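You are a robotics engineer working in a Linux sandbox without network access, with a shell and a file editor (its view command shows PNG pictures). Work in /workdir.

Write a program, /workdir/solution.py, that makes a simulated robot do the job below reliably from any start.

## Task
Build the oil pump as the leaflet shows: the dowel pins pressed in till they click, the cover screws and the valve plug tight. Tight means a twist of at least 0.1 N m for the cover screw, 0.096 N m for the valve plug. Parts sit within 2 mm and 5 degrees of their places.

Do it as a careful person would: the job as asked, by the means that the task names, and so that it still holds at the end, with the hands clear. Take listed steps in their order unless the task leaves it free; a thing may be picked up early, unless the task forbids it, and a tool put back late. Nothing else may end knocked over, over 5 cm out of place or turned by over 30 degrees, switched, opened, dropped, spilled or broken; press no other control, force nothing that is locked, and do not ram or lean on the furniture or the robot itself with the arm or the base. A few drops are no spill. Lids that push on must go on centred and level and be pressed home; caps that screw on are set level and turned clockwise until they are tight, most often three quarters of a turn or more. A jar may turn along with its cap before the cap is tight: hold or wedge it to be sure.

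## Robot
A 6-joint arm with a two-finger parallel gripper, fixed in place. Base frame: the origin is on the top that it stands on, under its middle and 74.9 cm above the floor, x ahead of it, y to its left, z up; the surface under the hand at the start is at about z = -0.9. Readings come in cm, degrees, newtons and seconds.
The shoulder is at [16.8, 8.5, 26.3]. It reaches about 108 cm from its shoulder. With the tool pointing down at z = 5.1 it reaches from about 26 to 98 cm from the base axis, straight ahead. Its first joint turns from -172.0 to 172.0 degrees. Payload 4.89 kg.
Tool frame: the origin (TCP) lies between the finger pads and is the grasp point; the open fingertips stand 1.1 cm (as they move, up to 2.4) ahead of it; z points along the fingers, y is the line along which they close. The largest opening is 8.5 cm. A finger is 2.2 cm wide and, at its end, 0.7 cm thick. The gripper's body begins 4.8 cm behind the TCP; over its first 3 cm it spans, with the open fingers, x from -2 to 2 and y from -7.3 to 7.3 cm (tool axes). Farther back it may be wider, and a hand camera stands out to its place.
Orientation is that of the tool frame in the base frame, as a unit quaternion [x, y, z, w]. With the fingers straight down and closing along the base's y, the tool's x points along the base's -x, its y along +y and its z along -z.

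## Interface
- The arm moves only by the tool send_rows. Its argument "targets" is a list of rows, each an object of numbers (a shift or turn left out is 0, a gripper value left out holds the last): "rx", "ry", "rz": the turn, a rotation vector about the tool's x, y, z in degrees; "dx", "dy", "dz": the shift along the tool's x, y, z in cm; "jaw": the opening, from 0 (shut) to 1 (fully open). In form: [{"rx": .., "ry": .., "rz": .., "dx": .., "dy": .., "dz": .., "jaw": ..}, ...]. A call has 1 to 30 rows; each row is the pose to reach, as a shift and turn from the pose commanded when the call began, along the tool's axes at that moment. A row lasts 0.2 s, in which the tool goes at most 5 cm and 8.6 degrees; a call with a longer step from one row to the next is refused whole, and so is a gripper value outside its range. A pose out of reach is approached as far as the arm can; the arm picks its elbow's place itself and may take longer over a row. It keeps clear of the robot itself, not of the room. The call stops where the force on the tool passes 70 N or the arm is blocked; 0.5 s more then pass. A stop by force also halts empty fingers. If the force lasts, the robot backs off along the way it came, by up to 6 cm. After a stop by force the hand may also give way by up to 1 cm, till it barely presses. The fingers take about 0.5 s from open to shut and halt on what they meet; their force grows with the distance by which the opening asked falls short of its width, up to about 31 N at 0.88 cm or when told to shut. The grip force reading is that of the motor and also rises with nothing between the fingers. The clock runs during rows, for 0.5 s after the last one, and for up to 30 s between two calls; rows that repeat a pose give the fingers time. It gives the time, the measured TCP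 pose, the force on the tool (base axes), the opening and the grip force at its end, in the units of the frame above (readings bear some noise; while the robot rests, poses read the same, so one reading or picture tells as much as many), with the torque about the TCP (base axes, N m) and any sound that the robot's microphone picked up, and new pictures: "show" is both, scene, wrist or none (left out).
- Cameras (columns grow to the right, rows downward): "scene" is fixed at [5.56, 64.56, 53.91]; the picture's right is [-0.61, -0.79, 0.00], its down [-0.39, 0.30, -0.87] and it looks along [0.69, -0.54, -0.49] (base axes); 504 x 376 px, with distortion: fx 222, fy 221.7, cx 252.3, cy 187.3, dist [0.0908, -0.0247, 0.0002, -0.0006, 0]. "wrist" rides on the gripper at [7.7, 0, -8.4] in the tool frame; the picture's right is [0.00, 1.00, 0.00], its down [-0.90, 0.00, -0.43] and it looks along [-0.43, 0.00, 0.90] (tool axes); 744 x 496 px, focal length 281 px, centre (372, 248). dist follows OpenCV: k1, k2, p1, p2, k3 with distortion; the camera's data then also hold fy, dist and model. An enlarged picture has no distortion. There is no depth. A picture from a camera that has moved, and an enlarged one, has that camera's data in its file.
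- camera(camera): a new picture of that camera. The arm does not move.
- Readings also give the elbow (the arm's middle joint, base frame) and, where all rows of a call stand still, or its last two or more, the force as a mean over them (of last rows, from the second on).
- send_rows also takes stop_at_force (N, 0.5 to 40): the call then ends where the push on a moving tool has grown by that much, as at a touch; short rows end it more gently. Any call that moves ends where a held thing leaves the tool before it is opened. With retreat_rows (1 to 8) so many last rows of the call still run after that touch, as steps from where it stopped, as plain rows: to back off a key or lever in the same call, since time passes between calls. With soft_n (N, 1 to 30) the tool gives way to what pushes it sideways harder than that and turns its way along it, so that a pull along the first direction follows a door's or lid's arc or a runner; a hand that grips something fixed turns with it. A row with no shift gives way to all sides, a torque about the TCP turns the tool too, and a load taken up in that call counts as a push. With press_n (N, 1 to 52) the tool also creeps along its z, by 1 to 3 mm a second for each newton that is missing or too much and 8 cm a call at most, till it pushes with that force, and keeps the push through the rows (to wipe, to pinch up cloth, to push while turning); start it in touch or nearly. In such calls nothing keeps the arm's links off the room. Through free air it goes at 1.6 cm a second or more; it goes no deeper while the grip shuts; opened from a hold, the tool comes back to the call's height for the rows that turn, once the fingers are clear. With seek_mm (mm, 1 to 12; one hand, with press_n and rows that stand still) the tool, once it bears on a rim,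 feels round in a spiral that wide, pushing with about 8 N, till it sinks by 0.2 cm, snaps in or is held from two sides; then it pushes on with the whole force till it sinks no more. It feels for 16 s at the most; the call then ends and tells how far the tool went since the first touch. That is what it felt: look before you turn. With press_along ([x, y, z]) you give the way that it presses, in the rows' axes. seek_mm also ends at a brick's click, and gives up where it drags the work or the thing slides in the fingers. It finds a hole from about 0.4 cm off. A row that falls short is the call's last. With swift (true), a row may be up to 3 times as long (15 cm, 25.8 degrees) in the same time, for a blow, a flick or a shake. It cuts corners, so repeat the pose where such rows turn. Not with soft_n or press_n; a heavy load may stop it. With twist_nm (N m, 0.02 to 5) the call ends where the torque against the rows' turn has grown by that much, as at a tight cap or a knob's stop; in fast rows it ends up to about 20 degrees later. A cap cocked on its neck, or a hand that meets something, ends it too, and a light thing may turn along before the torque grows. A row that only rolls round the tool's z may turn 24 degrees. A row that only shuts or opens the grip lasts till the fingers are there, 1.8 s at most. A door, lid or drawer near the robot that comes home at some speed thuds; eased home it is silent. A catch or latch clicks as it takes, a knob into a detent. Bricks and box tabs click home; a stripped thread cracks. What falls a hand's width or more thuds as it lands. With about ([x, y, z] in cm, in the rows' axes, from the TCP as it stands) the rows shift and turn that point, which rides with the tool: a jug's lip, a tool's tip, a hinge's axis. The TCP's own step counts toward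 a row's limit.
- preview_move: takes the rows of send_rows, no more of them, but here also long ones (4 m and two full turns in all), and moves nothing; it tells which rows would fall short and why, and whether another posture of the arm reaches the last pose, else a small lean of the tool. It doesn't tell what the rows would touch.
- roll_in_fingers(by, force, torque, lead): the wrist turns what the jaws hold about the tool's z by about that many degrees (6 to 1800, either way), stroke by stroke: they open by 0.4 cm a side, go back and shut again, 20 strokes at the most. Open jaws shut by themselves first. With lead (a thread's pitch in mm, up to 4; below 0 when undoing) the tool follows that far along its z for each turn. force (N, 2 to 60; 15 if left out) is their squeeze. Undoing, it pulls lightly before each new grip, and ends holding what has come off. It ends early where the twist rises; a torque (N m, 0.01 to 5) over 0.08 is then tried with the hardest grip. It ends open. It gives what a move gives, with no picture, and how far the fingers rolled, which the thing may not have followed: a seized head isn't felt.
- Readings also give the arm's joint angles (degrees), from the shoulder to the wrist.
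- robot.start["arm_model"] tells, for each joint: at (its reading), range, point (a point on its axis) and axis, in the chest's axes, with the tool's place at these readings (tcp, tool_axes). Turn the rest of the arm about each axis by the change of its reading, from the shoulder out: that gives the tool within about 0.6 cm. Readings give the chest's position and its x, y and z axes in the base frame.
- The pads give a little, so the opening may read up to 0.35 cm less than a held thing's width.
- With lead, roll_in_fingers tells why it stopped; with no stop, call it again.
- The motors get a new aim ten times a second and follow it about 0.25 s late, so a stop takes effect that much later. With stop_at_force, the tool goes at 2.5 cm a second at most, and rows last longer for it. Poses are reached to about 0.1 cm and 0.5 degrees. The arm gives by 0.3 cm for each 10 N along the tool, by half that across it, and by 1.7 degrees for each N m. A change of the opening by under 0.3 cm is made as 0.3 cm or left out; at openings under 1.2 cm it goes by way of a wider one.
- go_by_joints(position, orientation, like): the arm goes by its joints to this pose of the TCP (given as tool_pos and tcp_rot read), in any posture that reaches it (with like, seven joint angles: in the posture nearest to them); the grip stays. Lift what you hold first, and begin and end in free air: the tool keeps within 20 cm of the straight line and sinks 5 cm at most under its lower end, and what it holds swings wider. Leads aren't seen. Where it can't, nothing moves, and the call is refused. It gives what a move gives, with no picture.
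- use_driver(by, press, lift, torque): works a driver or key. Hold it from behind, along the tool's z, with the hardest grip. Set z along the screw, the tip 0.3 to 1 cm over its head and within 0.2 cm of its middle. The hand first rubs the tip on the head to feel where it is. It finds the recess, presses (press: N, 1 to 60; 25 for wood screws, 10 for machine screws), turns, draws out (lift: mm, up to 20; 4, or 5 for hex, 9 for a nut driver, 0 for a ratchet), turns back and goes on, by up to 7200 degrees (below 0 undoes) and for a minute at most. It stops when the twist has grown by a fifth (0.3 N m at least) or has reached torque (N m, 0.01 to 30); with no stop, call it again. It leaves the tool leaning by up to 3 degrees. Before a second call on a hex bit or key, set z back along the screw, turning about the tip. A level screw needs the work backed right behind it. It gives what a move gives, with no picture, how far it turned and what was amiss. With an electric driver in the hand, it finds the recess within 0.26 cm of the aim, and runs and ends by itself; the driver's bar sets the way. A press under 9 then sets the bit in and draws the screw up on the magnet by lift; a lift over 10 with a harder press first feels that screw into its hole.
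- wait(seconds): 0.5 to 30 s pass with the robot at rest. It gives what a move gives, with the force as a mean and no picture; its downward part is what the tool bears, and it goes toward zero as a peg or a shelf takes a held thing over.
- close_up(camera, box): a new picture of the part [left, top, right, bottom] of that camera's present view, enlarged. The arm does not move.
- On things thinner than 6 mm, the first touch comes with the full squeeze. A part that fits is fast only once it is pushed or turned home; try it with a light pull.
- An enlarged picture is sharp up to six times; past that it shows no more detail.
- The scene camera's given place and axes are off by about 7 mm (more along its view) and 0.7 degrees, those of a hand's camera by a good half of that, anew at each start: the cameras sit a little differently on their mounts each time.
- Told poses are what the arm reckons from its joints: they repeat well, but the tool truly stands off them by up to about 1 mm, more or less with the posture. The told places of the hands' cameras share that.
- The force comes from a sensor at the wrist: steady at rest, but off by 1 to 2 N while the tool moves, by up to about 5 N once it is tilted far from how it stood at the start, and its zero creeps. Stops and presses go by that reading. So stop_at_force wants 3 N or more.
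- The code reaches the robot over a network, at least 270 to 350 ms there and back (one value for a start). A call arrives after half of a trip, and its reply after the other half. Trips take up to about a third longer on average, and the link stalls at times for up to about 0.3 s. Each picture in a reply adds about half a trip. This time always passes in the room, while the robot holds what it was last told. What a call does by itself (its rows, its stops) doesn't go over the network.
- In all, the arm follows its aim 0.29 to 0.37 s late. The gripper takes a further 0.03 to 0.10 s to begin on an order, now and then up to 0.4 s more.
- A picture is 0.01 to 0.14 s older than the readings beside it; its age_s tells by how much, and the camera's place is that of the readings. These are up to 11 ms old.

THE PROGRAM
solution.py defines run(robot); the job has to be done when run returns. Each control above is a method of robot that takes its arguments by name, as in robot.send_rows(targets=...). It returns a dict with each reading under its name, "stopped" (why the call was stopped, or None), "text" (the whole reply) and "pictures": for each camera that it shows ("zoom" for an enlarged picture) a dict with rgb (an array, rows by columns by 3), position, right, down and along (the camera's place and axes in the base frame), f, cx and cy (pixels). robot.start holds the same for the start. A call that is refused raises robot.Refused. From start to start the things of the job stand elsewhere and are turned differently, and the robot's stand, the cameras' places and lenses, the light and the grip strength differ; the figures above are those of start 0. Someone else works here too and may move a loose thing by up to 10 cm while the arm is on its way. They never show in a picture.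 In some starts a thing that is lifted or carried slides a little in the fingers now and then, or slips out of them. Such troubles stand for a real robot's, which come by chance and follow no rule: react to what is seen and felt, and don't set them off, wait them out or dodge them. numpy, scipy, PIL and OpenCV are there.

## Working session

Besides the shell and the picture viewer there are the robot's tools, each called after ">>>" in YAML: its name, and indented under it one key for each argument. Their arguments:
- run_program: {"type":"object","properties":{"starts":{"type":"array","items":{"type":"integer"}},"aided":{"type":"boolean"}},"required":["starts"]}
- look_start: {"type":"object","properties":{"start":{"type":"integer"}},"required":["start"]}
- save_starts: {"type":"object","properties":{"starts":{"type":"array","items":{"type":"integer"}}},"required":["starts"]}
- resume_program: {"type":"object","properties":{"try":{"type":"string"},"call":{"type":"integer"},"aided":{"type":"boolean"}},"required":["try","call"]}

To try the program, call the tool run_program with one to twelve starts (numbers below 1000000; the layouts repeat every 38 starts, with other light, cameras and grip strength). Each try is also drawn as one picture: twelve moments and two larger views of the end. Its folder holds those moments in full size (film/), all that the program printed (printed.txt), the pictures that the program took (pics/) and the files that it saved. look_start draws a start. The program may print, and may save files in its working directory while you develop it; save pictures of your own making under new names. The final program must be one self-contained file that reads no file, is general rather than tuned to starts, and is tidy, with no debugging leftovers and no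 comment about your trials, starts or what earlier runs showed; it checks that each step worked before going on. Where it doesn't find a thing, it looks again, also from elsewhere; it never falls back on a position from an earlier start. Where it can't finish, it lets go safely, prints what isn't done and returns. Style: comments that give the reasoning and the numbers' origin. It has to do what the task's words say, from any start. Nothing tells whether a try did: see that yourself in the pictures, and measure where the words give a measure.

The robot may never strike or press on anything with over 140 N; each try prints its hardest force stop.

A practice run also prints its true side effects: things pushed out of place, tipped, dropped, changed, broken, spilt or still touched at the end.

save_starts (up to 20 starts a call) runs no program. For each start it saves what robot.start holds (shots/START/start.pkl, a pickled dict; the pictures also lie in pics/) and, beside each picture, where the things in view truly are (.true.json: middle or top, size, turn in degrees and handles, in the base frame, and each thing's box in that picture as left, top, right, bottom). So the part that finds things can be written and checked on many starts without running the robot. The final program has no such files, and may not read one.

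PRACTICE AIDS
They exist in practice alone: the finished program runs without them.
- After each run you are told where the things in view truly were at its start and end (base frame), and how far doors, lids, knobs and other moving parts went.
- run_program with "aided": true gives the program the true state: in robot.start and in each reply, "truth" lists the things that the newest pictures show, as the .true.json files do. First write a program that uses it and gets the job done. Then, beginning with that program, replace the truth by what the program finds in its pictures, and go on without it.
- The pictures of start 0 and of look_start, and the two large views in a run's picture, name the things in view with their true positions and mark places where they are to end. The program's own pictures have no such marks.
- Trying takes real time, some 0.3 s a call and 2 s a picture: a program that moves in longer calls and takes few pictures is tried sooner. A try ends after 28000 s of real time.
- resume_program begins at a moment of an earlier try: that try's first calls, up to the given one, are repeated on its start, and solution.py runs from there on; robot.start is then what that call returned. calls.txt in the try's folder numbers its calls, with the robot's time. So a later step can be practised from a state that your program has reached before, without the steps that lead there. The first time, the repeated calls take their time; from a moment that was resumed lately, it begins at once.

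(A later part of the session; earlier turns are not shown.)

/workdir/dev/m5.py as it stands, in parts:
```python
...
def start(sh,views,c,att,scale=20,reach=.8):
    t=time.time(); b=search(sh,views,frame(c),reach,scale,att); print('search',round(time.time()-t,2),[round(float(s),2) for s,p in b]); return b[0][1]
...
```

>>> run_program:
  starts: [17086,15299,74380,54907,16462,70693,30938,24358,2837,29240,33432,14039]

```text
start 17086: the program ran to its end; ended at 1745 s after 871 calls; force stops 0; side effects: none; picture: runs/046_start17086/film.png
truly, at the start (base frame, cm): outer rotor middle [70.5, -17.6, 4.1], turned 137.0 degrees; inner rotor middle [65.8, 2.3, 2.9], turned -10.0 degrees; pump cover middle [58.9, -29.1, 1.4], turned -140.0 degrees; relief plunger middle [56.3, 9.7, 1.0], turned -130.0 degrees; relief spring middle [27.3, 23.4, 1.0], turned -130.0 degrees; dowel pin middle [72.3, 7.8, 0.4], turned 0.0 degrees; dowel pin middle [50.3, 14.0, 0.4], turned 6.0 degrees; cover screw middle [52.1, 22.9, 0.4], turned 101.0 degrees; cover screw middle [40.7, 2.9, 0.4], turned -156.0 degrees; cover screw middle [60.1, 16.5, 0.4], turned 130.0 degrees; valve plug middle [43.6, 24.8, 1.0], turned 77.0 degrees; leaflet middle [28.5, -29.8, 13.2], turned 128.0 degrees; stubby screwdriver middle [39.2, -11.4, 5.6], turned -124.0 degrees; assembly lube tub middle [57.8, -69.7, 4.8], turned 142.0 degrees; screwdriver stand middle [39.4, -11.1, 2.1], turned 142.0 degrees; rotor block middle [68.7, -14.2, 1.4], turned 117.0 degrees
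truly, at the end (base frame, cm): pump cover middle [55.1, -3.5, 7.4], turned 134.0 degrees; dowel pin middle [56.7, -6.4, 6.1], turned -71.0 degrees; dowel pin middle [52.2, -1.7, 6.1], turned 122.0 degrees; cover screw middle [52.8, -5.6, 6.0], turned -136.0 degrees; cover screw middle [59.2, -3.8, 6.0], turned -15.0 degrees; cover screw middle [54.9, 0.7, 6.0], turned 90.0 degrees; valve plug middle [49.9, 2.8, 7.1], turned 74.0 degrees; stubby screwdriver middle [39.1, -11.4, 5.6], turned -122.0 degrees; rotor block middle [68.7, -14.2, 1.4], turned 117.0 degrees; screwdriver stand middle [39.3, -11.0, 2.1], turned 142.0 degrees; screw block middle [38.7, 15.9, 0.8], turned 134.0 degrees
The pump is built.

start 15299: the program ran to its end; ended at 1822 s after 896 calls; force stops 0; side effects: none; picture: runs/046_start15299/film.png
truly, at the start (base frame, cm): outer rotor middle [81.2, -26.1, 3.7], turned 156.0 degrees; pump cover middle [60.3, -26.5, 1.1], turned 26.0 degrees; relief plunger middle [59.8, -6.1, 1.4], turned -52.0 degrees; relief spring middle [63.6, 12.6, 0.7], turned -139.0 degrees; dowel pin middle [60.7, 14.7, 0.0], turned -65.0 degrees; dowel pin middle [73.9, 1.9, 0.0], turned -36.0 degrees; cover screw middle [38.9, 0.7, 0.0], turned -158.0 degrees; cover screw middle [55.0, 19.9, 0.0], turned 135.0 degrees; cover screw middle [36.1, 20.6, 0.0], turned 64.0 degrees; valve plug middle [72.6, 5.5, 0.7], turned 109.0 degrees; screw block middle [50.2, 10.2, 0.5], turned 130.0 degrees; stubby screwdriver middle [49.2, -15.4, 5.2], turned -171.0 degrees
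truly, at the end (base frame, cm): pump cover middle [65.3, -10.2, 7.1], turned 130.0 degrees; dowel pin middle [66.7, -13.2, 5.8], turned -58.0 degrees; dowel pin middle [62.5, -8.2, 5.7], turned 130.0 degrees; cover screw middle [62.8, -12.2, 5.6], turned -157.0 degrees; cover screw middle [69.4, -10.7, 5.6], turned 5.0 degrees; cover screw middle [65.4, -6.0, 5.6], turned 69.0 degrees; valve plug middle [60.5, -3.6, 6.7], turned -110.0 degrees; stubby screwdriver middle [49.1, -15.2, 5.2], turned -161.0 degrees; screwdriver stand middle [49.5, -15.2, 1.7], turned 94.0 degrees; screw block middle [50.2, 10.2, 0.5], turned 130.0 degrees; rotor block middle [78.4, -23.5, 1.1], turned 136.0 degrees
The pump is built.

start 74380: the program ran to its end; ended at 1936 s after 910 calls; force stops 0; side effects: none; picture: runs/046_start74380/film.png
truly, at the start (base frame, cm): outer rotor middle [45.8, -76.3, 3.4], turned 140.0 degrees; inner rotor middle [57.6, -62.3, 0.6], turned -80.0 degrees; pump cover middle [26.8, -69.0, 0.8], turned 12.0 degrees; relief plunger middle [43.5, -12.7, 0.4], turned -45.0 degrees; relief spring middle [65.4, -25.6, 0.4], turned -29.0 degrees; dowel pin middle [59.7, -50.7, -0.2], turned -40.0 degrees; dowel pin middle [55.3, -52.4, -0.2], turned 147.0 degrees; cover screw middle [58.6, -38.4, -0.2], turned -90.0 degrees; cover screw middle [37.5, -20.9, -0.2], turned 103.0 degrees; valve plug middle [35.9, -15.1, 0.4], turned -2.0 degrees; screw block middle [46.0, -29.7, 0.2], turned 90.0 degrees
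truly, at the end (base frame, cm): pump cover middle [44.2, -55.0, 6.8], turned 89.0 degrees; dowel pin middle [43.3, -58.2, 5.5], turned -151.0 degrees; dowel pin middle [43.3, -51.7, 5.5], turned 89.0 degrees; cover screw middle [47.0, -58.1, 5.4], turned -37.0 degrees; cover screw middle [41.0, -54.9, 5.4], turned 150.0 degrees; cover screw middle [47.0, -51.9, 5.4], turned 40.0 degrees; valve plug middle [44.9, -46.9, 6.4], turned 29.0 degrees; stubby screwdriver middle [27.0, -45.2, 5.0], turned -177.0 degrees; screw block middle [46.0, -29.7, 0.2], turned 90.0 degrees; screwdriver stand middle [27.4, -45.3, 1.5], turned 80.0 degrees; rotor block middle [43.9, -73.0, 0.8], turned 120.0 degrees; leaflet middle [9.0, -60.6, 12.6], turned 85.0 degrees
The pump is built.

start 54907: the program ran to its end; ended at 2025 s after 936 calls; force stops 0; side effects: none; picture: runs/046_start54907/film.png
truly, at the start (base frame, cm): outer rotor middle [85.6, -3.4, 3.5], turned 165.0 degrees; inner rotor middle [52.3, 2.5, 3.1], turned -95.0 degrees; pump cover middle [71.3, -16.4, 0.8], turned -79.0 degrees; relief plunger middle [42.9, 34.2, 0.4], turned -105.0 degrees; relief spring middle [31.3, 26.8, 0.4], turned 89.0 degrees; dowel pin middle [68.7, 0.0, 0.6], turned 148.0 degrees; dowel pin middle [57.8, -17.2, -0.2], turned 62.0 degrees; cover screw middle [50.6, -11.9, -0.2], turned 64.0 degrees; cover screw middle [69.4, 8.7, -0.2], turned 83.0 degrees; valve plug middle [42.2, 41.6, 0.4], turned 158.0 degrees; leaflet middle [49.4, -33.2, 12.7], turned 137.0 degrees; stubby screwdriver middle [39.8, -2.9, 5.0], turned -121.0 degrees
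truly, at the end (base frame, cm): pump cover middle [61.0, 1.0, 6.8], turned 139.0 degrees; dowel pin middle [57.9, 2.5, 5.5], turned 50.0 degrees; dowel pin middle [62.9, -1.8, 5.5], turned -77.0 degrees; cover screw middle [60.4, 5.2, 5.4], turned 61.0 degrees; cover screw middle [65.2, 1.2, 5.4], turned -82.0 degrees; cover screw middle [58.9, -1.4, 5.4], turned -119.0 degrees; valve plug middle [55.2, 6.8, 6.5], turned 139.0 degrees; stubby screwdriver middle [39.6, -2.8, 5.0], turned -121.0 degrees; rotor block middle [82.4, -1.3, 0.8], turned 145.0 degrees; screw block middle [42.8, 18.7, 0.2], turned 140.0 degrees; screwdriver stand middle [39.8, -2.5, 1.5], turned 144.0 degrees; leaflet middle [49.4, -33.2, 12.7], turned 137.0 degrees
The pump is built.

start 16462: the program ran to its end; ended at 1913 s after 947 calls; force stops 0; side effects: none; picture: runs/046_start16462/film.png
truly, at the start (base frame, cm): outer rotor middle [79.3, -29.5, 3.8], turned 177.0 degrees; inner rotor middle [57.2, 7.4, 2.6], turned 91.0 degrees; pump cover middle [54.2, -27.3, 1.1], turned -34.0 degrees; relief plunger middle [59.6, -7.5, 1.5], turned -24.0 degrees; relief spring middle [67.3, -5.4, 0.7], turned 109.0 degrees; dowel pin middle [52.2, -18.0, 0.1], turned -50.0 degrees; dowel pin middle [66.4, -0.3, 0.1], turned 109.0 degrees; cover screw middle [52.0, -3.2, 0.1], turned -102.0 degrees; cover screw middle [71.0, -9.2, 0.1], turned -23.0 degrees; cover screw middle [68.0, 9.3, 0.1], turned 83.0 degrees; valve plug middle [59.6, 17.7, 0.7], turned -65.0 degrees; stubby screwdriver middle [42.7, -14.5, 5.3], turned -126.0 degrees; leaflet middle [28.2, -36.3, 12.9], turned 127.0 degrees; screwdriver stand middle [42.9, -14.2, 1.8], turned 139.0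 degrees; rotor block middle [75.8, -28.0, 1.1], turned 157.0 degrees
truly, at the end (base frame, cm): pump cover middle [60.0, -13.7, 7.1], turned 136.0 degrees; dowel pin middle [57.0, -12.0, 5.8], turned 60.0 degrees; dowel pin middle [61.7, -16.6, 5.8], turned -117.0 degrees; cover screw middle [57.8, -15.9, 5.7], turned 53.0 degrees; cover screw middle [64.2, -13.8, 5.7], turned -143.0 degrees; cover screw middle [59.7, -9.5, 5.7], turned 57.0 degrees; valve plug middle [54.6, -7.6, 6.8], turned 76.0 degrees; stubby screwdriver middle [42.6, -14.5, 5.3], turned -126.0 degrees; screwdriver stand middle [42.9, -14.2, 1.8], turned 139.0 degrees; screw block middle [42.9, 5.1, 0.5], turned 136.0 degrees; rotor block middle [75.8, -28.0, 1.1], turned 157.0 degrees
dowel pin 1: the jaws did not close on the dowel pin
setting cover screw 1: the jaws did not close on the cover screw
The pump is built.

start 70693: the program ran to its end; ended at 2033 s after 976 calls; force stops 0; side effects: none; picture: runs/046_start70693/film.png
truly, at the start (base frame, cm): outer rotor middle [72.9, -20.6, 3.6], turned -157.0 degrees; inner rotor middle [59.7, -32.7, 2.4], turned -87.0 degrees; pump cover middle [74.6, -37.9, 1.0], turned 156.0 degrees; dowel pin middle [50.7, -11.0, -0.1], turned -82.0 degrees; dowel pin middle [55.5, -20.4, 0.7], turned -171.0 degrees; cover screw middle [46.1, -33.3, -0.1], turned -35.0 degrees; valve plug middle [21.7, -33.3, 0.6], turned -42.0 degrees; rotor block middle [69.1, -20.8, 1.0], turned -177.0 degrees
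truly, at the end (base frame, cm): pump cover middle [48.6, -22.5, 7.0], turned 176.0 degrees; dowel pin middle [45.2, -23.1, 5.7], turned -135.0 degrees; dowel pin middle [51.7, -23.5, 5.7], turned -5.0 degrees; cover screw middle [45.6, -19.4, 5.5], turned 171.0 degrees; cover screw middle [51.8, -19.8, 5.5], turned -10.0 degrees; cover screw middle [48.4, -25.6, 5.5], turned -125.0 degrees; valve plug middle [40.5, -21.3, 6.6], turned 176.0 degrees; stubby screwdriver middle [34.5, -40.2, 5.1], turned -86.0 degrees; screwdriver stand middle [34.5, -39.8, 1.6], turned 173.0 degrees; rotor block middle [69.1, -20.8, 1.0], turned -177.0 degrees; screw block middle [23.4, -19.2, 0.4], turned 176.0 degrees; leaflet middle [37.3, -58.2, 12.8], turned 174.0 degrees
dowel pin 2: the jaws did not close on the dowel pin
the relief plunger: the jaws did not close on the relief plunger
The pump is built.

start 30938: the program ran to its end; ended at 2025 s after 954 calls; force stops 0; side effects: none; picture: runs/046_start30938/film.png
truly, at the start (base frame, cm): outer rotor middle [39.8, -6.1, 3.1], turned -38.0 degrees; inner rotor middle [47.7, -24.8, 1.9], turned -53.0 degrees; pump cover middle [52.3, 6.9, 0.5], turned -146.0 degrees; relief plunger middle [83.3, -51.0, 0.0], turned 88.0 degrees; relief spring middle [90.9, -24.3, 0.1], turned -116.0 degrees; dowel pin middle [62.2, -18.6, 0.2], turned -119.0 degrees; cover screw middle [73.6, -13.2, -0.6], turned 154.0 degrees; cover screw middle [69.8, -13.3, -0.6], turned 109.0 degrees; cover screw middle [50.1, -35.3, -0.6], turned -86.0 degrees; valve plug middle [64.2, -52.4, 0.1], turned 167.0 degrees; rotor block middle [41.8, -9.3, 0.5], turned -58.0 degrees; stubby screwdriver middle [76.6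, -23.5, 4.6], turned 53.0 degrees
truly, at the end (base frame, cm): pump cover middle [54.8, -19.4, 6.5], turned -43.0 degrees; dowel pin middle [53.1, -16.5, 5.2], turned -121.0 degrees; dowel pin middle [57.9, -21.0, 5.1], turned 16.0 degrees; cover screw middle [50.7, -19.4, 5.0], turned -144.0 degrees; cover screw middle [57.0, -17.1, 5.0], turned -45.0 degrees; cover screw middle [55.2, -23.6, 5.0], turned -124.0 degrees; valve plug middle [60.4, -25.3, 6.1], turned -163.0 degrees; stubby screwdriver middle [76.6, -23.5, 4.6], turned 61.0 degrees; screwdriver stand middle [76.4, -23.8, 1.1], turned -42.0 degrees; screw block middle [72.4, -37.7, -0.1], turned -43.0 degrees; rotor block middle [41.8, -9.3, 0.5], turned -58.0 degrees; leaflet middle [81.0, 8.6, 12.3], turned -50.0 degrees
dowel pin 1: a move ended early: stopped in row 9: the held thing left the tool; the commanded pose is now the measured one
dowel pin 1: the dowel pin has not gone home
The pump is built.

start 24358: the program ran to its end; ended at 2380 s after 1215 calls; force stops 0; side effects: none; picture: runs/046_start24358/film.png
truly, at the start (base frame, cm): outer rotor middle [73.5, -28.9, 3.6], turned 143.0 degrees; inner rotor middle [46.1, -8.0, 2.4], turned -86.0 degrees; pump cover middle [58.0, -32.4, 1.0], turned 138.0 degrees; relief plunger middle [30.5, 8.3, 0.5], turned -161.0 degrees; relief spring middle [40.3, 1.8, 0.6], turned 131.0 degrees; dowel pin middle [60.7, 2.5, -0.1], turned -45.0 degrees; dowel pin middle [64.7, -8.9, 0.4], turned 41.0 degrees; cover screw middle [55.8, 28.5, -0.1], turned 174.0 degrees; cover screw middle [31.1, 21.6, -0.1], turned -179.0 degrees; cover screw middle [28.3, 19.6, -0.1], turned 87.0 degrees; valve plug middle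 [53.3, 16.6, 0.6], turned -84.0 degrees; screw block middle [42.2, 9.2, 0.4], turned 130.0 degrees; stubby screwdriver middle [33.5, -3.5, 5.1], turned -123.0 degrees; screwdriver stand middle [33.7, -3.2, 1.6], turned 142.0 degrees
truly, at the end (base frame, cm): pump cover middle [57.3, -11.2, 7.0], turned 130.0 degrees; dowel pin middle [58.8, -14.2, 5.7], turned -109.0 degrees; dowel pin middle [54.5, -9.2, 5.6], turned -48.0 degrees; cover screw middle [57.5, -7.0, 5.5], turned 34.0 degrees; cover screw middle [61.5, -11.7, 5.5], turned -23.0 degrees; cover screw middle [54.9, -13.2, 5.5], turned -149.0 degrees; valve plug middle [52.6, -4.6, 6.6], turned 10.0 degrees; stubby screwdriver middle [33.3, -3.6, 5.1], turned -121.0 degrees; screw block middle [42.2, 9.2, 0.4], turned 130.0 degrees; rotor block middle [71.4, -25.8, 1.0], turned 123.0 degrees; screwdriver stand middle [33.5, -3.2, 1.6], turned 143.0 degrees; leaflet middle [32.8, -36.0, 12.8], turned 143.0 degrees
tightening the cover screws: the screwdriver cannot be seated as it is held
tightening the cover screws: the screwdriver cannot be seated as it is held
the relief plunger: the relief plunger is no longer seen in its place
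The pump is built.

start 2837: the program ran to its end; ended at 1982 s after 937 calls; force stops 0; side effects: none; picture: runs/046_start2837/film.png
truly, at the start (base frame, cm): outer rotor middle [31.6, -13.8, 3.5], turned 1.0 degrees; inner rotor middle [45.1, -15.8, 2.3], turned -159.0 degrees; pump cover middle [42.3, 2.8, 0.9], turned 161.0 degrees; relief plunger middle [52.0, 8.6, 0.5], turned 46.0 degrees; relief spring middle [56.5, -14.3, 0.1], turned -174.0 degrees; dowel pin middle [73.3, 10.3, -0.1], turned 33.0 degrees; cover screw middle [78.5, -18.2, -0.1], turned -94.0 degrees; cover screw middle [62.2, -19.7, -0.1], turned -29.0 degrees; cover screw middle [59.2, -14.8, -0.1], turned -138.0 degrees; valve plug middle [90.9, 1.2, 0.5], turned -123.0 degrees; rotor block middle [35.2, -15.0, 0.9], turned -19.0 degrees; stubby screwdriver middle [64.7, 12.2, 5.1], turned 81.0 degrees; screw block middle [76.9, -5.0, 0.3], turned 6.0 degrees; screwdriver stand middle [64.6, 11.8, 1.6], turned -13.0 degrees
truly, at the end (base frame, cm): pump cover middle [51.6, -6.1, 6.9], turned 6.0 degrees; dowel pin middle [48.3, -5.6, 5.7], turned 126.0 degrees; dowel pin middle [54.8, -4.9, 5.6], turned 25.0 degrees; cover screw middle [48.8, -9.2, 5.5], turned -111.0 degrees; cover screw middle [51.3, -3.0, 5.5], turned -16.0 degrees; cover screw middle [55.0, -8.6, 5.5], turned 29.0 degrees; valve plug middle [59.7, -5.8, 6.5], turned -113.0 degrees; stubby screwdriver middle [64.8, 12.2, 5.1], turned 91.0 degrees; screw block middle [76.9, -5.0, 0.3], turned 6.0 degrees; screwdriver stand middle [64.7, 11.8, 1.6], turned -13.0 degrees; rotor block middle [35.2, -15.0, 0.9], turned -19.0 degrees; leaflet middle [43.5, 29.2, 12.7], turned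 11.0 degrees
the valve plug: the valve plug is no longer seen in its place
The pump is built.

start 29240: the program ran to its end; ended at 2084 s after 946 calls; force stops 0; side effects: none; picture: runs/046_start29240/film.png
truly, at the start (base frame, cm): outer rotor middle [79.9, -11.2, 3.6], turned 164.0 degrees; inner rotor middle [46.9, -8.0, 2.4], turned -142.0 degrees; pump cover middle [75.9, -24.9, 0.9], turned 50.0 degrees; relief plunger middle [50.3, -4.1, 0.5], turned -78.0 degrees; relief spring middle [65.5, 12.4, 0.5], turned 171.0 degrees; dowel pin middle [35.6, 9.0, -0.1], turned -164.0 degrees; dowel pin middle [46.8, 8.3, -0.1], turned 107.0 degrees; cover screw middle [51.8, 30.1, -0.1], turned -21.0 degrees; cover screw middle [58.2, 19.8, -0.1], turned 134.0 degrees; valve plug middle [28.1, 21.4, 0.5], turned -91.0 degrees; leaflet middle [32.3, -22.1, 12.8], turned 144.0 degrees; stubby screwdriver middle [43.1, 1.0, 5.1], turned -135.0 degrees; rotor block middle [76.8, -9.0, 0.9], turned 144.0 degrees; screwdriver stand middle [43.4, 1.2, 1.6], turned 130.0 degrees
truly, at the end (base frame, cm): pump cover middle [63.7, 0.3, 6.9], turned 139.0 degrees; dowel pin middle [65.6, -2.5, 5.6], turned -66.0 degrees; dowel pin middle [60.7, 1.7, 5.6], turned -174.0 degrees; cover screw middle [63.2, 4.4, 5.5], turned 77.0 degrees; cover screw middle [67.9, 0.4, 5.5], turned -84.0 degrees; cover screw middle [61.6, -2.1, 5.5], turned -166.0 degrees; valve plug middle [58.0, 6.0, 6.6], turned -101.0 degrees; stubby screwdriver middle [42.7, 1.1, 5.1], turned -126.0 degrees; rotor block middle [76.8, -9.0, 0.9], turned 144.0 degrees; screwdriver stand middle [43.1, 1.4, 1.6], turned 130.0 degrees; screw block middle [45.6, 18.0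, 0.3], turned 139.0 degrees
The pump is built.

start 33432: the program ran to its end; ended at 1890 s after 873 calls; force stops 0; side effects: none; picture: runs/046_start33432/film.png
truly, at the start (base frame, cm): inner rotor middle [50.6, -6.5, 2.3], turned 54.0 degrees; pump cover middle [61.3, -25.1, 0.9], turned -49.0 degrees; relief plunger middle [63.6, 8.4, 0.4], turned 82.0 degrees; cover screw middle [66.7, 6.6, -0.2], turned 123.0 degrees; cover screw middle [58.2, 15.4, -0.2], turned -40.0 degrees; cover screw middle [64.4, 20.7, -0.2], turned 109.0 degrees; valve plug middle [53.5, -9.9, 0.5], turned 15.0 degrees; leaflet middle [30.3, -21.7, 12.7], turned 138.0 degrees
truly, at the end (base frame, cm): pump cover middle [63.8, -6.4, 6.9], turned 131.0 degrees; dowel pin middle [60.9, -4.6, 5.6], turned 129.0 degrees; dowel pin middle [65.2, -9.6, 5.6], turned -76.0 degrees; cover screw middle [61.3, -8.6, 5.4], turned -53.0 degrees; cover screw middle [67.9, -7.0, 5.4], turned 8.0 degrees; cover screw middle [63.8, -2.3, 5.4], turned 54.0 degrees; valve plug middle [58.9, 0.0, 6.5], turned 11.0 degrees; rotor block middle [80.9, -5.4, 0.9], turned 123.0 degrees; stubby screwdriver middle [39.6, -4.5, 5.0], turned -133.0 degrees; screw block middle [48.5, 13.7, 0.3], turned 131.0 degrees; screwdriver stand middle [39.9, -4.3, 1.5], turned 131.0 degrees; leaflet middle [30.3, -21.7, 12.7], turned 138.0 degrees
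The pump is built.

start 14039: the program ran to its end; ended at 1829 s after 854 calls; force stops 1, the hardest at 155 N; side effects: none; picture: runs/046_start14039/film.png
truly, at the start (base frame, cm): outer rotor middle [81.2, -27.9, 4.0], turned 134.0 degrees; inner rotor middle [67.4, -19.5, 2.8], turned 144.0 degrees; pump cover middle [67.2, -32.8, 1.3], turned -19.0 degrees; relief plunger middle [52.7, -21.6, 0.9], turned 77.0 degrees; relief spring middle [69.2, -0.5, 0.9], turned -46.0 degrees; dowel pin middle [51.6, -26.7, 0.3], turned -83.0 degrees; dowel pin middle [54.3, -12.7, 1.1], turned 91.0 degrees; cover screw middle [60.9, 15.0, 0.3], turned 167.0 degrees; valve plug middle [32.1, 15.9, 0.9], turned -161.0 degrees; leaflet middle [32.0, -24.6, 13.2], turned 131.0 degrees
truly, at the end (base frame, cm): pump cover middle [61.9, -12.8, 7.3], turned 129.0 degrees; dowel pin middle [63.2, -16.0, 6.1], turned -115.0 degrees; dowel pin middle [59.1, -10.9, 6.1], turned -179.0 degrees; cover screw middle [62.2, -8.7, 5.9], turned 113.0 degrees; cover screw middle [66.0, -13.6, 5.9], turned -36.0 degrees; cover screw middle [59.4, -14.9, 5.9], turned -115.0 degrees; valve plug middle [57.4, -6.2, 7.0], turned -171.0 degrees; stubby screwdriver middle [38.7, -4.2, 5.5], turned -131.0 degrees; screw block middle [47.4, 7.9, 0.7], turned 128.0 degrees; rotor block middle [79.7, -24.4, 1.3], turned 114.0 degrees; screwdriver stand middle [38.9, -3.9, 2.0], turned 134.0 degrees; leaflet middle [32.0, -24.6, 13.2], turned 131.0 degrees
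The pump is built.
```

```bash
cd /workdir && ls runs/046_start14039 | head; wc -l runs/046_start14039/calls.txt; head -5 runs/046_start14039/calls.txt | cut -c1-300; grep -n -i -E "stop|force" runs/046_start14039/calls.txt | grep -v -i "stop_at_force" | head -20 | cut -c1-300
```

```text
calls.txt
film
film.png
pics
printed.txt
solution.py
854 runs/046_start14039/calls.txt
1 1.2 s send_rows
2 1.6 s preview_move
3 4.1 s send_rows
4 4.5 s camera
5 5.0 s preview_move
```

View /workdir/runs/046_start14039/film.png

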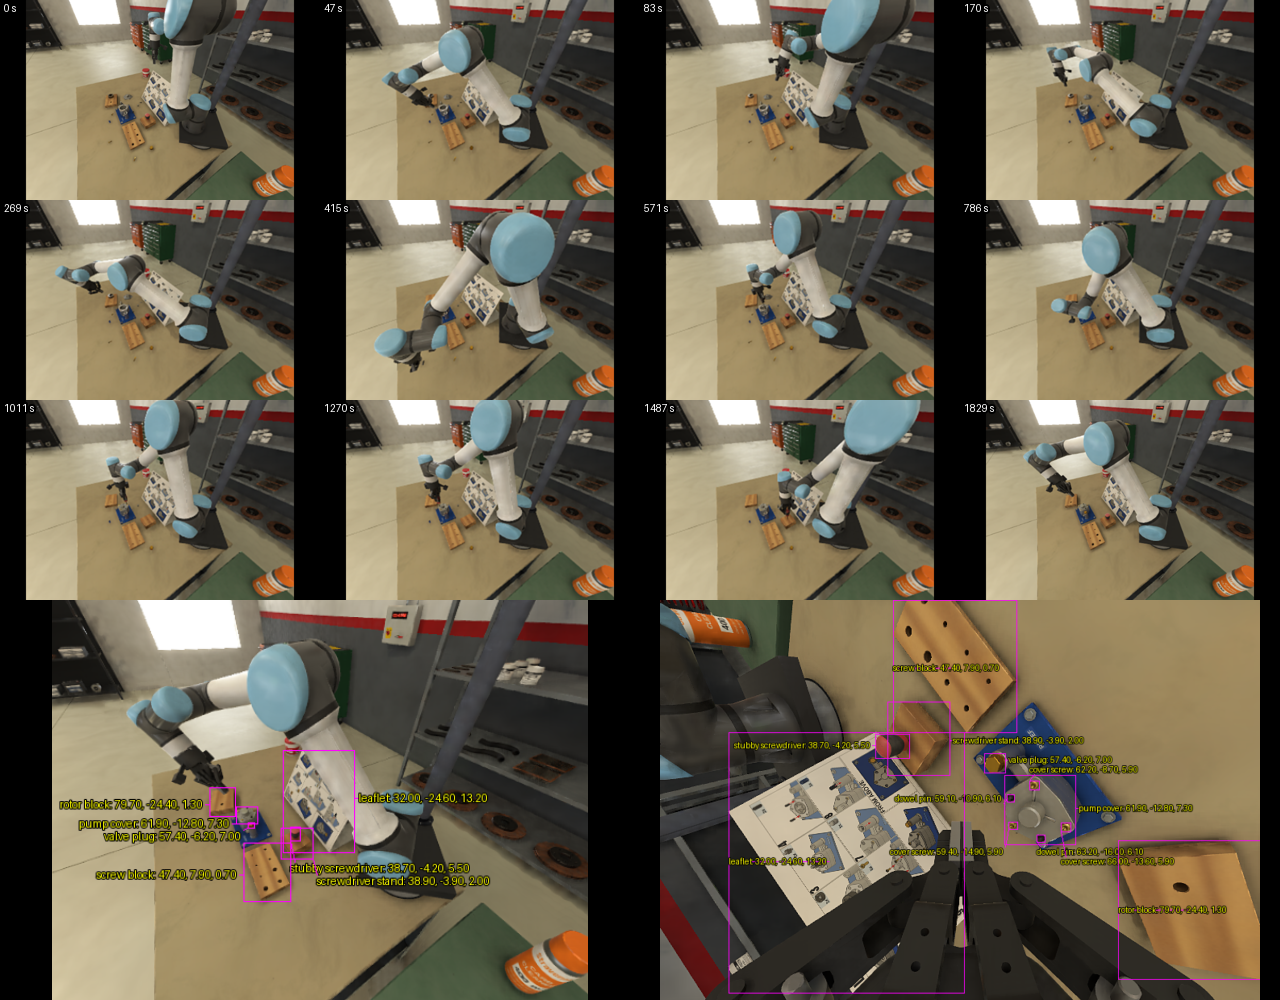

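```bash
cd /workdir && awk '{d=$2-p; p=$2; printf "%s:%s(%.1f) ", $1, substr($4,1,3), d; if (NR%12==0) print ""}' runs/046_start14039/calls.txt | sed -n 15,80p; grep -n use_driver runs/046_start14039/calls.txt
```

```text
169:clo(0.3) 170:pre(0.6) 171:sen(2.1) 172:clo(0.3) 173:pre(0.7) 174:sen(2.8) 175:clo(0.3) 176:pre(0.5) 177:sen(3.2) 178:clo(0.3) 179:pre(0.5) 180:sen(2.6) 
181:clo(0.3) 182:pre(0.7) 183:sen(2.1) 184:clo(0.4) 185:pre(0.5) 186:sen(2.7) 187:clo(0.4) 188:pre(0.5) 189:sen(2.5) 190:clo(0.4) 191:pre(0.6) 192:sen(2.2) 
193:clo(0.3) 194:pre(0.5) 195:sen(2.6) 196:clo(0.3) 197:pre(0.5) 198:sen(3.6) 199:clo(0.3) 200:pre(2.7) 201:pre(0.3) 202:pre(0.4) 203:sen(6.6) 204:sen(2.2) 
205:clo(0.4) 206:sen(2.3) 207:sen(2.0) 208:sen(1.5) 209:pre(0.4) 210:sen(3.2) 211:sen(1.9) 212:clo(0.3) 213:sen(2.6) 214:sen(3.6) 215:sen(1.3) 216:sen(2.0) 
217:pre(0.4) 218:sen(1.5) 219:clo(0.4) 220:pre(0.5) 221:sen(3.1) 222:clo(0.4) 223:pre(0.5) 224:sen(2.7) 225:clo(0.3) 226:pre(0.8) 227:sen(1.9) 228:clo(0.3) 
229:pre(0.5) 230:sen(3.0) 231:clo(0.3) 232:pre(0.5) 233:sen(3.4) 234:clo(0.3) 235:pre(1.5) 236:pre(0.3) 237:pre(0.3) 238:sen(2.4) 239:sen(2.1) 240:clo(0.3) 
241:sen(2.8) 242:sen(1.3) 243:sen(1.6) 244:pre(0.3) 245:sen(2.6) 246:sen(1.9) 247:clo(0.3) 248:sen(2.0) 249:sen(7.0) 250:sen(1.4) 251:sen(1.3) 252:sen(1.8) 
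253:pre(0.4) 254:sen(1.7) 255:clo(0.4) 256:pre(0.5) 257:sen(2.5) 258:clo(0.4) 259:pre(0.5) 260:sen(4.3) 261:clo(0.4) 262:pre(0.7) 263:sen(1.7) 264:clo(0.4) 
265:pre(0.5) 266:sen(2.5) 267:clo(0.3) 268:pre(0.6) 269:sen(2.6) 270:clo(0.3) 271:pre(1.6) 272:pre(0.4) 273:pre(0.4) 274:sen(5.6) 275:sen(3.7) 276:clo(0.3) 
277:sen(2.4) 278:sen(1.3) 279:sen(1.6) 280:clo(0.3) 281:pre(0.7) 282:sen(4.2) 283:sen(4.0) 284:sen(4.4) 285:sen(1.4) 286:sen(1.9) 287:sen(2.3) 288:pre(0.3) 
289:sen(2.2) 290:clo(0.3) 291:pre(0.5) 292:sen(2.4) 293:clo(0.3) 294:pre(0.5) 295:sen(3.5) 296:clo(0.4) 297:pre(0.9) 298:pre(0.3) 299:pre(0.4) 300:sen(3.2) 
301:sen(4.0) 302:clo(0.3) 303:sen(2.4) 304:sen(1.3) 305:sen(1.6) 306:pre(0.4) 307:sen(6.5) 308:sen(1.9) 309:clo(0.3) 310:sen(2.0) 311:sen(2.8) 312:sen(1.3) 
313:sen(1.8) 314:pre(0.4) 315:sen(2.3) 316:clo(0.3) 317:pre(0.5) 318:sen(2.6) 319:clo(0.3) 320:pre(0.5) 321:sen(2.6) 322:clo(0.3) 323:pre(0.6) 324:sen(2.6) 
325:sen(1.5) 326:clo(0.3) 327:sen(2.6) 328:sen(1.3) 329:sen(1.4) 330:sen(1.3) 331:sen(1.4) 332:sen(1.4) 333:sen(1.3) 334:sen(1.2) 335:sen(1.3) 336:sen(1.8) 
337:pre(0.4) 338:sen(1.7) 339:clo(0.4) 340:pre(0.5) 341:sen(2.6) 342:clo(0.3) 343:pre(0.5) 344:sen(3.3) 345:clo(0.4) 346:pre(0.6) 347:sen(1.9) 348:clo(0.4) 
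349:pre(0.5) 350:sen(3.7) 351:clo(0.4) 352:pre(0.5) 353:sen(2.7) 354:clo(0.4) 355:pre(1.0) 356:pre(0.3) 357:pre(0.4) 358:sen(6.0) 359:sen(4.0) 360:clo(0.3) 
361:sen(2.4) 362:sen(1.3) 363:sen(1.6) 364:pre(0.4) 365:sen(5.5) 366:sen(1.9) 367:clo(0.3) 368:sen(2.0) 369:sen(2.2) 370:sen(1.4) 371:sen(1.8) 372:pre(0.4) 
373:sen(2.1) 374:clo(0.4) 375:pre(0.5) 376:sen(2.5) 377:clo(0.3) 378:pre(0.6) 379:sen(2.5) 380:clo(0.3) 381:pre(0.6) 382:sen(2.8) 383:sen(1.5) 384:clo(0.3) 
385:sen(2.6) 386:sen(1.3) 387:sen(1.4) 388:sen(1.3) 389:sen(1.4) 390:sen(1.3) 391:sen(1.4) 392:sen(1.4) 393:sen(1.3) 394:sen(1.2) 395:sen(1.6) 396:sen(1.7) 
397:pre(0.4) 398:sen(2.0) 399:clo(0.3) 400:pre(0.5) 401:sen(2.6) 402:clo(0.3) 403:pre(0.5) 404:sen(3.6) 405:clo(0.3) 406:pre(0.7) 407:sen(2.2) 408:clo(0.4) 
409:pre(0.5) 410:sen(2.7) 411:clo(0.4) 412:pre(0.5) 413:sen(2.5) 414:clo(0.3) 415:pre(3.3) 416:pre(0.3) 417:pre(0.4) 418:sen(7.0) 419:sen(2.3) 420:sen(3.2) 
421:clo(0.3) 422:sen(3.2) 423:sen(2.0) 424:sen(1.5) 425:pre(0.4) 426:sen(5.8) 427:sen(1.3) 428:clo(0.4) 429:sen(2.5) 430:sen(4.0) 431:sen(1.7) 432:sen(1.8) 
433:pre(0.4) 434:sen(1.8) 435:clo(0.3) 436:pre(0.5) 437:sen(2.4) 438:clo(0.3) 439:pre(0.5) 440:sen(3.6) 441:clo(0.3) 442:pre(0.8) 443:sen(1.8) 444:clo(0.3) 
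445:pre(0.5) 446:sen(2.6) 447:clo(0.3) 448:pre(0.5) 449:sen(2.2) 450:clo(0.3) 451:pre(1.0) 452:pre(0.4) 453:pre(0.3) 454:sen(4.0) 455:sen(3.9) 456:clo(0.3) 
457:sen(2.5) 458:sen(1.4) 459:sen(1.5) 460:pre(0.5) 461:sen(4.5) 462:sen(1.7) 463:clo(0.3) 464:sen(2.1) 465:sen(3.2) 466:sen(1.2) 467:sen(1.8) 468:pre(0.4) 
469:sen(1.8) 470:clo(0.3) 471:pre(0.5) 472:sen(3.0) 473:clo(0.3) 474:pre(0.5) 475:sen(2.6) 476:clo(0.3) 477:pre(0.7) 478:sen(2.3) 479:clo(0.4) 480:pre(0.5) 
481:sen(2.6) 482:clo(0.3) 483:pre(0.5) 484:sen(3.3) 485:clo(0.4) 486:pre(1.0) 487:pre(0.3) 488:pre(0.4) 489:sen(3.5) 490:sen(4.0) 491:clo(0.3) 492:sen(2.5) 
493:sen(1.4) 494:sen(1.6) 495:pre(0.4) 496:sen(6.9) 497:sen(1.4) 498:sen(1.6) 499:clo(0.3) 500:sen(2.1) 501:sen(3.4) 502:sen(1.5) 503:sen(1.8) 504:pre(0.4) 
505:sen(1.8) 506:clo(0.3) 507:pre(0.5) 508:sen(2.8) 509:clo(0.3) 510:pre(0.5) 511:sen(2.6) 512:clo(0.3) 513:pre(0.7) 514:sen(3.1) 515:clo(0.3) 516:pre(0.6) 
517:sen(2.5) 518:clo(0.4) 519:pre(0.5) 520:sen(2.1) 521:clo(0.4) 522:pre(0.9) 523:pre(0.3) 524:pre(0.4) 525:sen(3.8) 526:sen(3.9) 527:clo(0.3) 528:sen(2.5) 
529:sen(1.4) 530:sen(1.6) 531:pre(0.4) 532:sen(3.9) 533:sen(2.3) 534:clo(0.4) 535:sen(2.1) 536:sen(2.9) 537:sen(1.4) 538:sen(1.8) 539:pre(0.4) 540:sen(2.0) 
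541:clo(0.3) 542:pre(0.5) 543:sen(2.4) 544:clo(0.3) 545:pre(0.5) 546:sen(2.4) 547:clo(0.3) 548:pre(0.7) 549:sen(2.4) 550:clo(0.3) 551:pre(0.5) 552:sen(2.5) 
553:clo(0.4) 554:pre(0.5) 555:sen(2.3) 556:clo(0.4) 557:pre(2.3) 558:pre(0.3) 559:pre(0.4) 560:sen(3.1) 561:sen(1.5) 562:clo(0.4) 563:sen(3.3) 564:sen(2.0) 
565:sen(1.6) 566:pre(0.3) 567:sen(5.8) 568:sen(1.4) 569:clo(0.3) 570:sen(2.2) 571:use(58.1) 572:sen(1.7) 573:pre(0.4) 574:sen(1.6) 575:sen(1.4) 576:clo(0.3) 
577:sen(2.1) 578:use(51.8) 579:sen(1.5) 580:pre(0.4) 581:sen(1.7) 582:sen(1.4) 583:clo(0.3) 584:sen(2.2) 585:use(53.4) 586:sen(1.5) 587:pre(0.4) 588:sen(1.8) 
589:sen(1.3) 590:clo(0.4) 591:sen(2.1) 592:use(47.2) 593:sen(1.6) 594:pre(0.3) 595:sen(2.2) 596:sen(1.4) 597:clo(0.3) 598:sen(2.1) 599:use(64.3) 600:sen(1.5) 
601:pre(0.4) 602:sen(5.2) 603:sen(1.3) 604:clo(0.3) 605:sen(2.2) 606:use(53.9) 607:sen(1.6) 608:pre(0.3) 609:sen(5.2) 610:sen(1.3) 611:clo(0.4) 612:sen(2.1) 
613:use(50.3) 614:sen(1.6) 615:pre(0.4) 616:sen(4.7) 617:sen(1.7) 618:clo(0.3) 619:sen(2.1) 620:use(57.1) 621:sen(1.6) 622:pre(0.3) 623:sen(5.4) 624:sen(1.8) 
625:clo(0.3) 626:sen(2.2) 627:use(56.4) 628:sen(1.5) 629:pre(0.4) 630:sen(5.6) 631:sen(1.8) 632:clo(0.3) 633:sen(2.2) 634:use(52.3) 635:sen(1.6) 636:pre(0.4) 
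637:sen(2.2) 638:clo(0.3) 639:pre(0.5) 640:sen(2.4) 641:clo(0.3) 642:pre(0.5) 643:sen(5.6) 644:clo(0.3) 645:pre(0.7) 646:sen(5.7) 647:sen(2.7) 648:clo(0.3) 
649:sen(2.1) 650:sen(6.3) 651:sen(1.4) 652:sen(1.7) 653:pre(0.5) 654:sen(1.5) 655:clo(0.3) 656:pre(0.6) 657:sen(3.1) 658:clo(0.3) 659:pre(0.6) 660:sen(2.5) 
661:clo(0.3) 662:pre(1.9) 663:sen(2.1) 664:clo(0.4) 665:pre(0.5) 666:sen(2.5) 667:clo(0.4) 668:pre(0.5) 669:sen(2.5) 670:clo(0.4) 671:pre(0.7) 672:sen(1.6) 
673:clo(0.3) 674:pre(0.5) 675:sen(2.4) 676:clo(0.3) 677:pre(0.7) 678:sen(3.2) 679:clo(0.3) 680:pre(0.7) 681:sen(2.0) 682:clo(0.3) 683:pre(0.5) 684:sen(2.4) 
685:clo(0.3) 686:pre(0.5) 687:sen(2.4) 688:clo(0.3) 689:pre(0.7) 690:sen(1.9) 691:clo(0.4) 692:pre(0.5) 693:sen(2.5) 694:clo(0.4) 695:pre(0.5) 696:sen(2.9) 
697:clo(0.4) 698:pre(1.6) 699:pre(0.3) 700:pre(0.4) 701:sen(2.9) 702:sen(3.7) 703:clo(0.3) 704:sen(2.7) 705:sen(1.4) 706:sen(1.5) 707:pre(0.4) 708:sen(2.8) 
709:sen(1.5) 710:clo(0.4) 711:sen(2.1) 712:sen(2.5) 713:sen(1.4) 714:sen(1.7) 715:pre(0.5) 716:sen(1.4) 717:clo(0.3) 718:pre(0.5) 719:sen(1.6) 720:clo(0.3) 
721:pre(0.5) 722:sen(1.3) 723:clo(0.4) 724:pre(0.7) 725:sen(1.7) 726:clo(0.4) 727:pre(0.5) 728:sen(2.5) 729:clo(0.3) 730:pre(0.6) 731:sen(2.5) 732:clo(0.3) 
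733:pre(1.5) 734:pre(0.4) 735:pre(0.3) 736:sen(7.0) 737:sen(3.1) 738:sen(3.6) 739:clo(0.3) 740:sen(2.6) 741:sen(1.3) 742:sen(1.6) 743:pre(0.4) 744:sen(2.7) 
745:sen(1.6) 746:clo(0.3) 747:sen(2.2) 748:sen(3.1) 749:sen(1.4) 750:sen(1.7) 751:pre(0.6) 752:sen(1.5) 753:clo(0.3) 754:pre(0.6) 755:sen(2.3) 756:clo(0.3) 
757:pre(0.6) 758:sen(1.7) 759:clo(0.3) 760:pre(0.8) 761:sen(2.5) 762:clo(0.3) 763:pre(0.5) 764:sen(3.2) 765:clo(0.3) 766:pre(0.6) 767:sen(2.3) 768:clo(0.3) 
769:pre(1.6) 770:pre(0.3) 771:pre(0.4) 772:sen(6.6) 773:sen(3.5) 774:clo(0.3) 775:sen(2.4) 776:sen(1.3) 777:sen(1.6) 778:pre(0.4) 779:sen(3.7) 780:sen(1.6) 
781:clo(0.3) 782:sen(2.5) 783:sen(2.3) 784:sen(1.3) 785:sen(1.8) 786:pre(0.4) 787:sen(1.6) 788:clo(0.3) 789:pre(0.5) 790:sen(2.6) 791:clo(0.3) 792:pre(0.5) 
793:sen(3.6) 794:clo(0.3) 795:pre(0.8) 796:sen(2.3) 797:sen(1.5) 798:clo(0.4) 799:sen(2.3) 800:sen(1.4) 801:sen(6.1) 802:sen(1.4) 803:sen(2.5) 804:sen(1.4) 
805:sen(7.7) 806:sen(1.4) 807:sen(2.6) 808:sen(1.5) 809:sen(6.2) 810:sen(1.3) 811:sen(2.6) 812:sen(1.4) 813:sen(7.3) 814:sen(1.4) 815:sen(2.5) 816:sen(1.4) 
817:sen(6.6) 818:sen(1.3) 819:sen(2.6) 820:sen(1.3) 821:sen(7.0) 822:sen(1.3) 823:sen(2.6) 824:sen(1.4) 825:sen(7.7) 826:sen(1.4) 827:sen(2.5) 828:sen(1.4) 
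829:sen(6.1) 830:sen(1.4) 831:sen(2.5) 832:sen(1.4) 833:sen(5.8) 834:sen(1.5) 835:sen(1.6) 836:sen(1.5) 837:sen(1.6) 838:sen(1.6) 839:sen(1.5) 840:sen(1.5) 
841:sen(1.6) 842:sen(1.2) 843:sen(1.3) 844:sen(1.8) 845:pre(0.4) 846:sen(1.6) 847:clo(0.3) 848:pre(0.5) 849:sen(3.2) 850:clo(0.3) 851:pre(0.5) 852:sen(2.6) 
853:clo(0.3) 854:sen(1.9) 571:571 890.4 s use_driver
578:578 949.7 s use_driver
585:585 1010.6 s use_driver
592:592 1065.3 s use_driver
599:599 1137.5 s use_driver
606:606 1202.3 s use_driver
613:613 1263.5 s use_driver
620:620 1331.4 s use_driver
627:627 1399.4 s use_driver
634:634 1463.5 s use_driver
```

```bash
cd /workdir && cat > solution.py <<'E'
def run(robot):
    print(robot.start.get("text"))
E
```

```text
(no output)
```

>>> resume_program:
  try: "046_start14039"
  call: 599

```text
start 14039: the program ran to its end; ended at 1138 s after 0 calls; force stops 1, the hardest at 155 N; side effects: op driver is still touched; picture: runs/047_start14039/film.png
truly, at the start (base frame, cm): outer rotor middle [81.2, -27.9, 4.0], turned 134.0 degrees; inner rotor middle [67.4, -19.5, 2.8], turned 144.0 degrees; pump cover middle [67.2, -32.8, 1.3], turned -19.0 degrees; relief plunger middle [52.7, -21.6, 0.9], turned 77.0 degrees; relief spring middle [69.2, -0.5, 0.9], turned -46.0 degrees; dowel pin middle [51.6, -26.7, 0.3], turned -83.0 degrees; dowel pin middle [54.3, -12.7, 1.1], turned 91.0 degrees; cover screw middle [60.9, 15.0, 0.3], turned 167.0 degrees; valve plug middle [32.1, 15.9, 0.9], turned -161.0 degrees; leaflet middle [32.0, -24.6, 13.2], turned 131.0 degrees
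truly, at the end (base frame, cm): pump cover middle [61.9, -12.8, 7.3], turned 129.0 degrees; relief spring middle [69.2, -0.5, 0.9], turned -46.0 degrees; dowel pin middle [59.1, -10.9, 6.1], turned -179.0 degrees; cover screw middle [62.2, -8.7, 6.5], turned 148.0 degrees; cover screw middle [66.0, -13.6, 6.3], turned -63.0 degrees; valve plug middle [32.1, 15.9, 0.9], turned -161.0 degrees; stubby screwdriver middle [65.8, -13.2, 12.4], turned 105.0 degrees; rotor block middle [79.7, -24.4, 1.3], turned 114.0 degrees; screwdriver stand middle [39.0, -3.9, 2.0], turned 134.0 degrees; screw block middle [47.4, 7.9, 0.7], turned 128.0 degrees; leaflet middle [32.0, -24.6, 13.2], turned 131.0 degrees
time: 1137.5
tool_pos: [65.89, -13.55, 16.81]
tcp_rot: [0.972, 0.236, 0.002, 0.002]
ft_force: [-0.7, 1.1, -1.0]
wrist_torque: [-0.16, -0.12, 0.0]
opening: 3.2
finger_force: 41.1
joint angles: [-25.3, 25.8, 0.0, 101.1, 127.2, 90.1, 127.4]
elbow: [23.0, -7.29, 64.6]
chest position: [-0.01, -0.0, 26.29]
chest axes: [[1.0, 0.0, 0.0], [0.0, 1.0, 0.0], [0.0, 0.0, 1.0]]
stops so far: 1, the hardest at 155 N
turned: 655.0
```

>>> resume_program:
  try: "046_start14039"
  call: 400

```text
start 14039: the program ran to its end; ended at 574 s after 0 calls; force stops 0; side effects: none; picture: runs/048_start14039/film.png
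truly, at the start (base frame, cm): outer rotor middle [81.2, -27.9, 4.0], turned 134.0 degrees; inner rotor middle [67.4, -19.5, 2.8], turned 144.0 degrees; pump cover middle [67.2, -32.8, 1.3], turned -19.0 degrees; relief plunger middle [52.7, -21.6, 0.9], turned 77.0 degrees; relief spring middle [69.2, -0.5, 0.9], turned -46.0 degrees; dowel pin middle [51.6, -26.7, 0.3], turned -83.0 degrees; dowel pin middle [54.3, -12.7, 1.1], turned 91.0 degrees; cover screw middle [60.9, 15.0, 0.3], turned 167.0 degrees; valve plug middle [32.1, 15.9, 0.9], turned -161.0 degrees; leaflet middle [32.0, -24.6, 13.2], turned 131.0 degrees
truly, at the end (base frame, cm): outer rotor middle [62.4, -12.5, 4.7], turned 128.0 degrees; inner rotor middle [62.2, -12.3, 4.6], turned 128.0 degrees; pump cover middle [67.2, -32.8, 1.3], turned -19.0 degrees; relief plunger middle [52.7, -21.6, 0.9], turned 77.0 degrees; dowel pin middle [63.2, -16.0, 6.1], turned -115.0 degrees; dowel pin middle [59.2, -10.9, 6.1], turned -178.0 degrees; cover screw middle [40.9, 23.5, 0.3], turned 142.0 degrees; cover screw middle [71.3, -8.8, 0.3], turned -32.0 degrees; valve plug middle [32.1, 15.9, 0.9], turned -161.0 degrees; rotor block middle [79.7, -24.4, 1.3], turned 114.0 degrees; stubby screwdriver middle [38.8, -4.2, 5.5], turned -131.0 degrees; screwdriver stand middle [39.0, -3.9, 2.0], turned 134.0 degrees; screw block middle [47.4, 7.9, 0.7], turned 128.0 degrees; leaflet middle [32.0, -24.6, 13.2], turned 131.0 degrees
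every row is in reach
```

>>> resume_program:
  try: "046_start14039"
  call: 598

```text
start 14039: the program ran to its end; ended at 1073 s after 0 calls; force stops 1, the hardest at 155 N; side effects: op driver is still touched; picture: runs/049_start14039/film.png
truly, at the start (base frame, cm): outer rotor middle [81.2, -27.9, 4.0], turned 134.0 degrees; inner rotor middle [67.4, -19.5, 2.8], turned 144.0 degrees; pump cover middle [67.2, -32.8, 1.3], turned -19.0 degrees; relief plunger middle [52.7, -21.6, 0.9], turned 77.0 degrees; relief spring middle [69.2, -0.5, 0.9], turned -46.0 degrees; dowel pin middle [51.6, -26.7, 0.3], turned -83.0 degrees; dowel pin middle [54.3, -12.7, 1.1], turned 91.0 degrees; cover screw middle [60.9, 15.0, 0.3], turned 167.0 degrees; valve plug middle [32.1, 15.9, 0.9], turned -161.0 degrees; leaflet middle [32.0, -24.6, 13.2], turned 131.0 degrees
truly, at the end (base frame, cm): pump cover middle [61.9, -12.8, 7.3], turned 129.0 degrees; relief plunger middle [52.7, -21.6, 0.9], turned 77.0 degrees; relief spring middle [69.2, -0.5, 0.9], turned -46.0 degrees; dowel pin middle [63.2, -16.0, 6.1], turned -115.0 degrees; dowel pin middle [59.1, -10.9, 6.1], turned -179.0 degrees; cover screw middle [62.2, -8.7, 6.5], turned 148.0 degrees; cover screw middle [66.0, -13.6, 6.5], turned -6.0 degrees; cover screw middle [59.4, -14.9, 5.9], turned -115.0 degrees; valve plug middle [32.1, 15.9, 0.9], turned -161.0 degrees; stubby screwdriver middle [65.9, -13.9, 13.2], turned -95.0 degrees; rotor block middle [79.7, -24.4, 1.3], turned 114.0 degrees; screwdriver stand middle [39.0, -3.9, 2.0], turned 134.0 degrees; screw block middle [47.4, 7.9, 0.7], turned 128.0 degrees; leaflet middle [32.0, -24.6, 13.2], turned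 131.0 degrees
time: 1073.2
tool_pos: [65.9, -13.49, 17.66]
tcp_rot: [-0.003, 1.0, 0.0, 0.006]
ft_force: [-0.7, 0.8, -0.8]
wrist_torque: [-0.14, -0.11, 0.0]
opening: 3.2
finger_force: 41.1
joint angles: [-25.4, 25.0, 0.0, 101.1, 126.6, 89.7, -25.7]
elbow: [22.5, -7.09, 64.8]
joints allow a turn about the tool's z of: [200.0, -150.0]
chest position: [-0.01, -0.0, 26.29]
chest axes: [[1.0, 0.0, 0.0], [0.0, 1.0, 0.0], [0.0, 0.0, 1.0]]
stops so far: 1, the hardest at 155 N
```

>>> resume_program:
  try: "046_start14039"
  call: 571

```text
start 14039: the program ran to its end; ended at 891 s after 0 calls; force stops 1, the hardest at 155 N; side effects: op driver is still touched; picture: runs/050_start14039/film.png
truly, at the start (base frame, cm): outer rotor middle [81.2, -27.9, 4.0], turned 134.0 degrees; inner rotor middle [67.4, -19.5, 2.8], turned 144.0 degrees; pump cover middle [67.2, -32.8, 1.3], turned -19.0 degrees; relief plunger middle [52.7, -21.6, 0.9], turned 77.0 degrees; relief spring middle [69.2, -0.5, 0.9], turned -46.0 degrees; dowel pin middle [51.6, -26.7, 0.3], turned -83.0 degrees; dowel pin middle [54.3, -12.7, 1.1], turned 91.0 degrees; cover screw middle [60.9, 15.0, 0.3], turned 167.0 degrees; valve plug middle [32.1, 15.9, 0.9], turned -161.0 degrees; leaflet middle [32.0, -24.6, 13.2], turned 131.0 degrees
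truly, at the end (base frame, cm): pump cover middle [61.9, -12.8, 7.3], turned 129.0 degrees; relief plunger middle [52.7, -21.6, 0.9], turned 77.0 degrees; relief spring middle [69.2, -0.5, 0.9], turned -46.0 degrees; dowel pin middle [63.2, -16.0, 6.1], turned -115.0 degrees; dowel pin middle [59.1, -10.9, 6.1], turned -179.0 degrees; cover screw middle [62.2, -8.7, 6.5], turned 148.0 degrees; cover screw middle [66.0, -13.6, 6.5], turned -6.0 degrees; cover screw middle [59.4, -14.9, 6.4], turned -171.0 degrees; valve plug middle [32.1, 15.9, 0.9], turned -161.0 degrees; stubby screwdriver middle [59.5, -14.4, 12.5], turned 107.0 degrees; rotor block middle [79.7, -24.4, 1.3], turned 114.0 degrees; screwdriver stand middle [39.0, -3.9, 2.0], turned 134.0 degrees; leaflet middle [32.0, -24.6, 13.2], turned 131.0 degrees; screw block middle [47.4, 7.9, 0.7], turned 128.0 degrees
time: 890.4
tool_pos: [59.59, -14.71, 16.94]
tcp_rot: [0.996, 0.092, -0.017, 0.006]
ft_force: [-0.3, 1.1, -0.4]
wrist_torque: [-0.17, -0.05, -0.01]
opening: 3.2
finger_force: 41.1
joint angles: [-28.6, 19.8, 0.0, 109.7, 128.2, 91.6, 140.8]
elbow: [19.0, -6.29, 66.3]
chest position: [-0.01, -0.0, 26.29]
chest axes: [[1.0, 0.0, 0.0], [0.0, 1.0, 0.0], [0.0, 0.0, 1.0]]
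stops so far: 1, the hardest at 155 N
turned: 261.0
```

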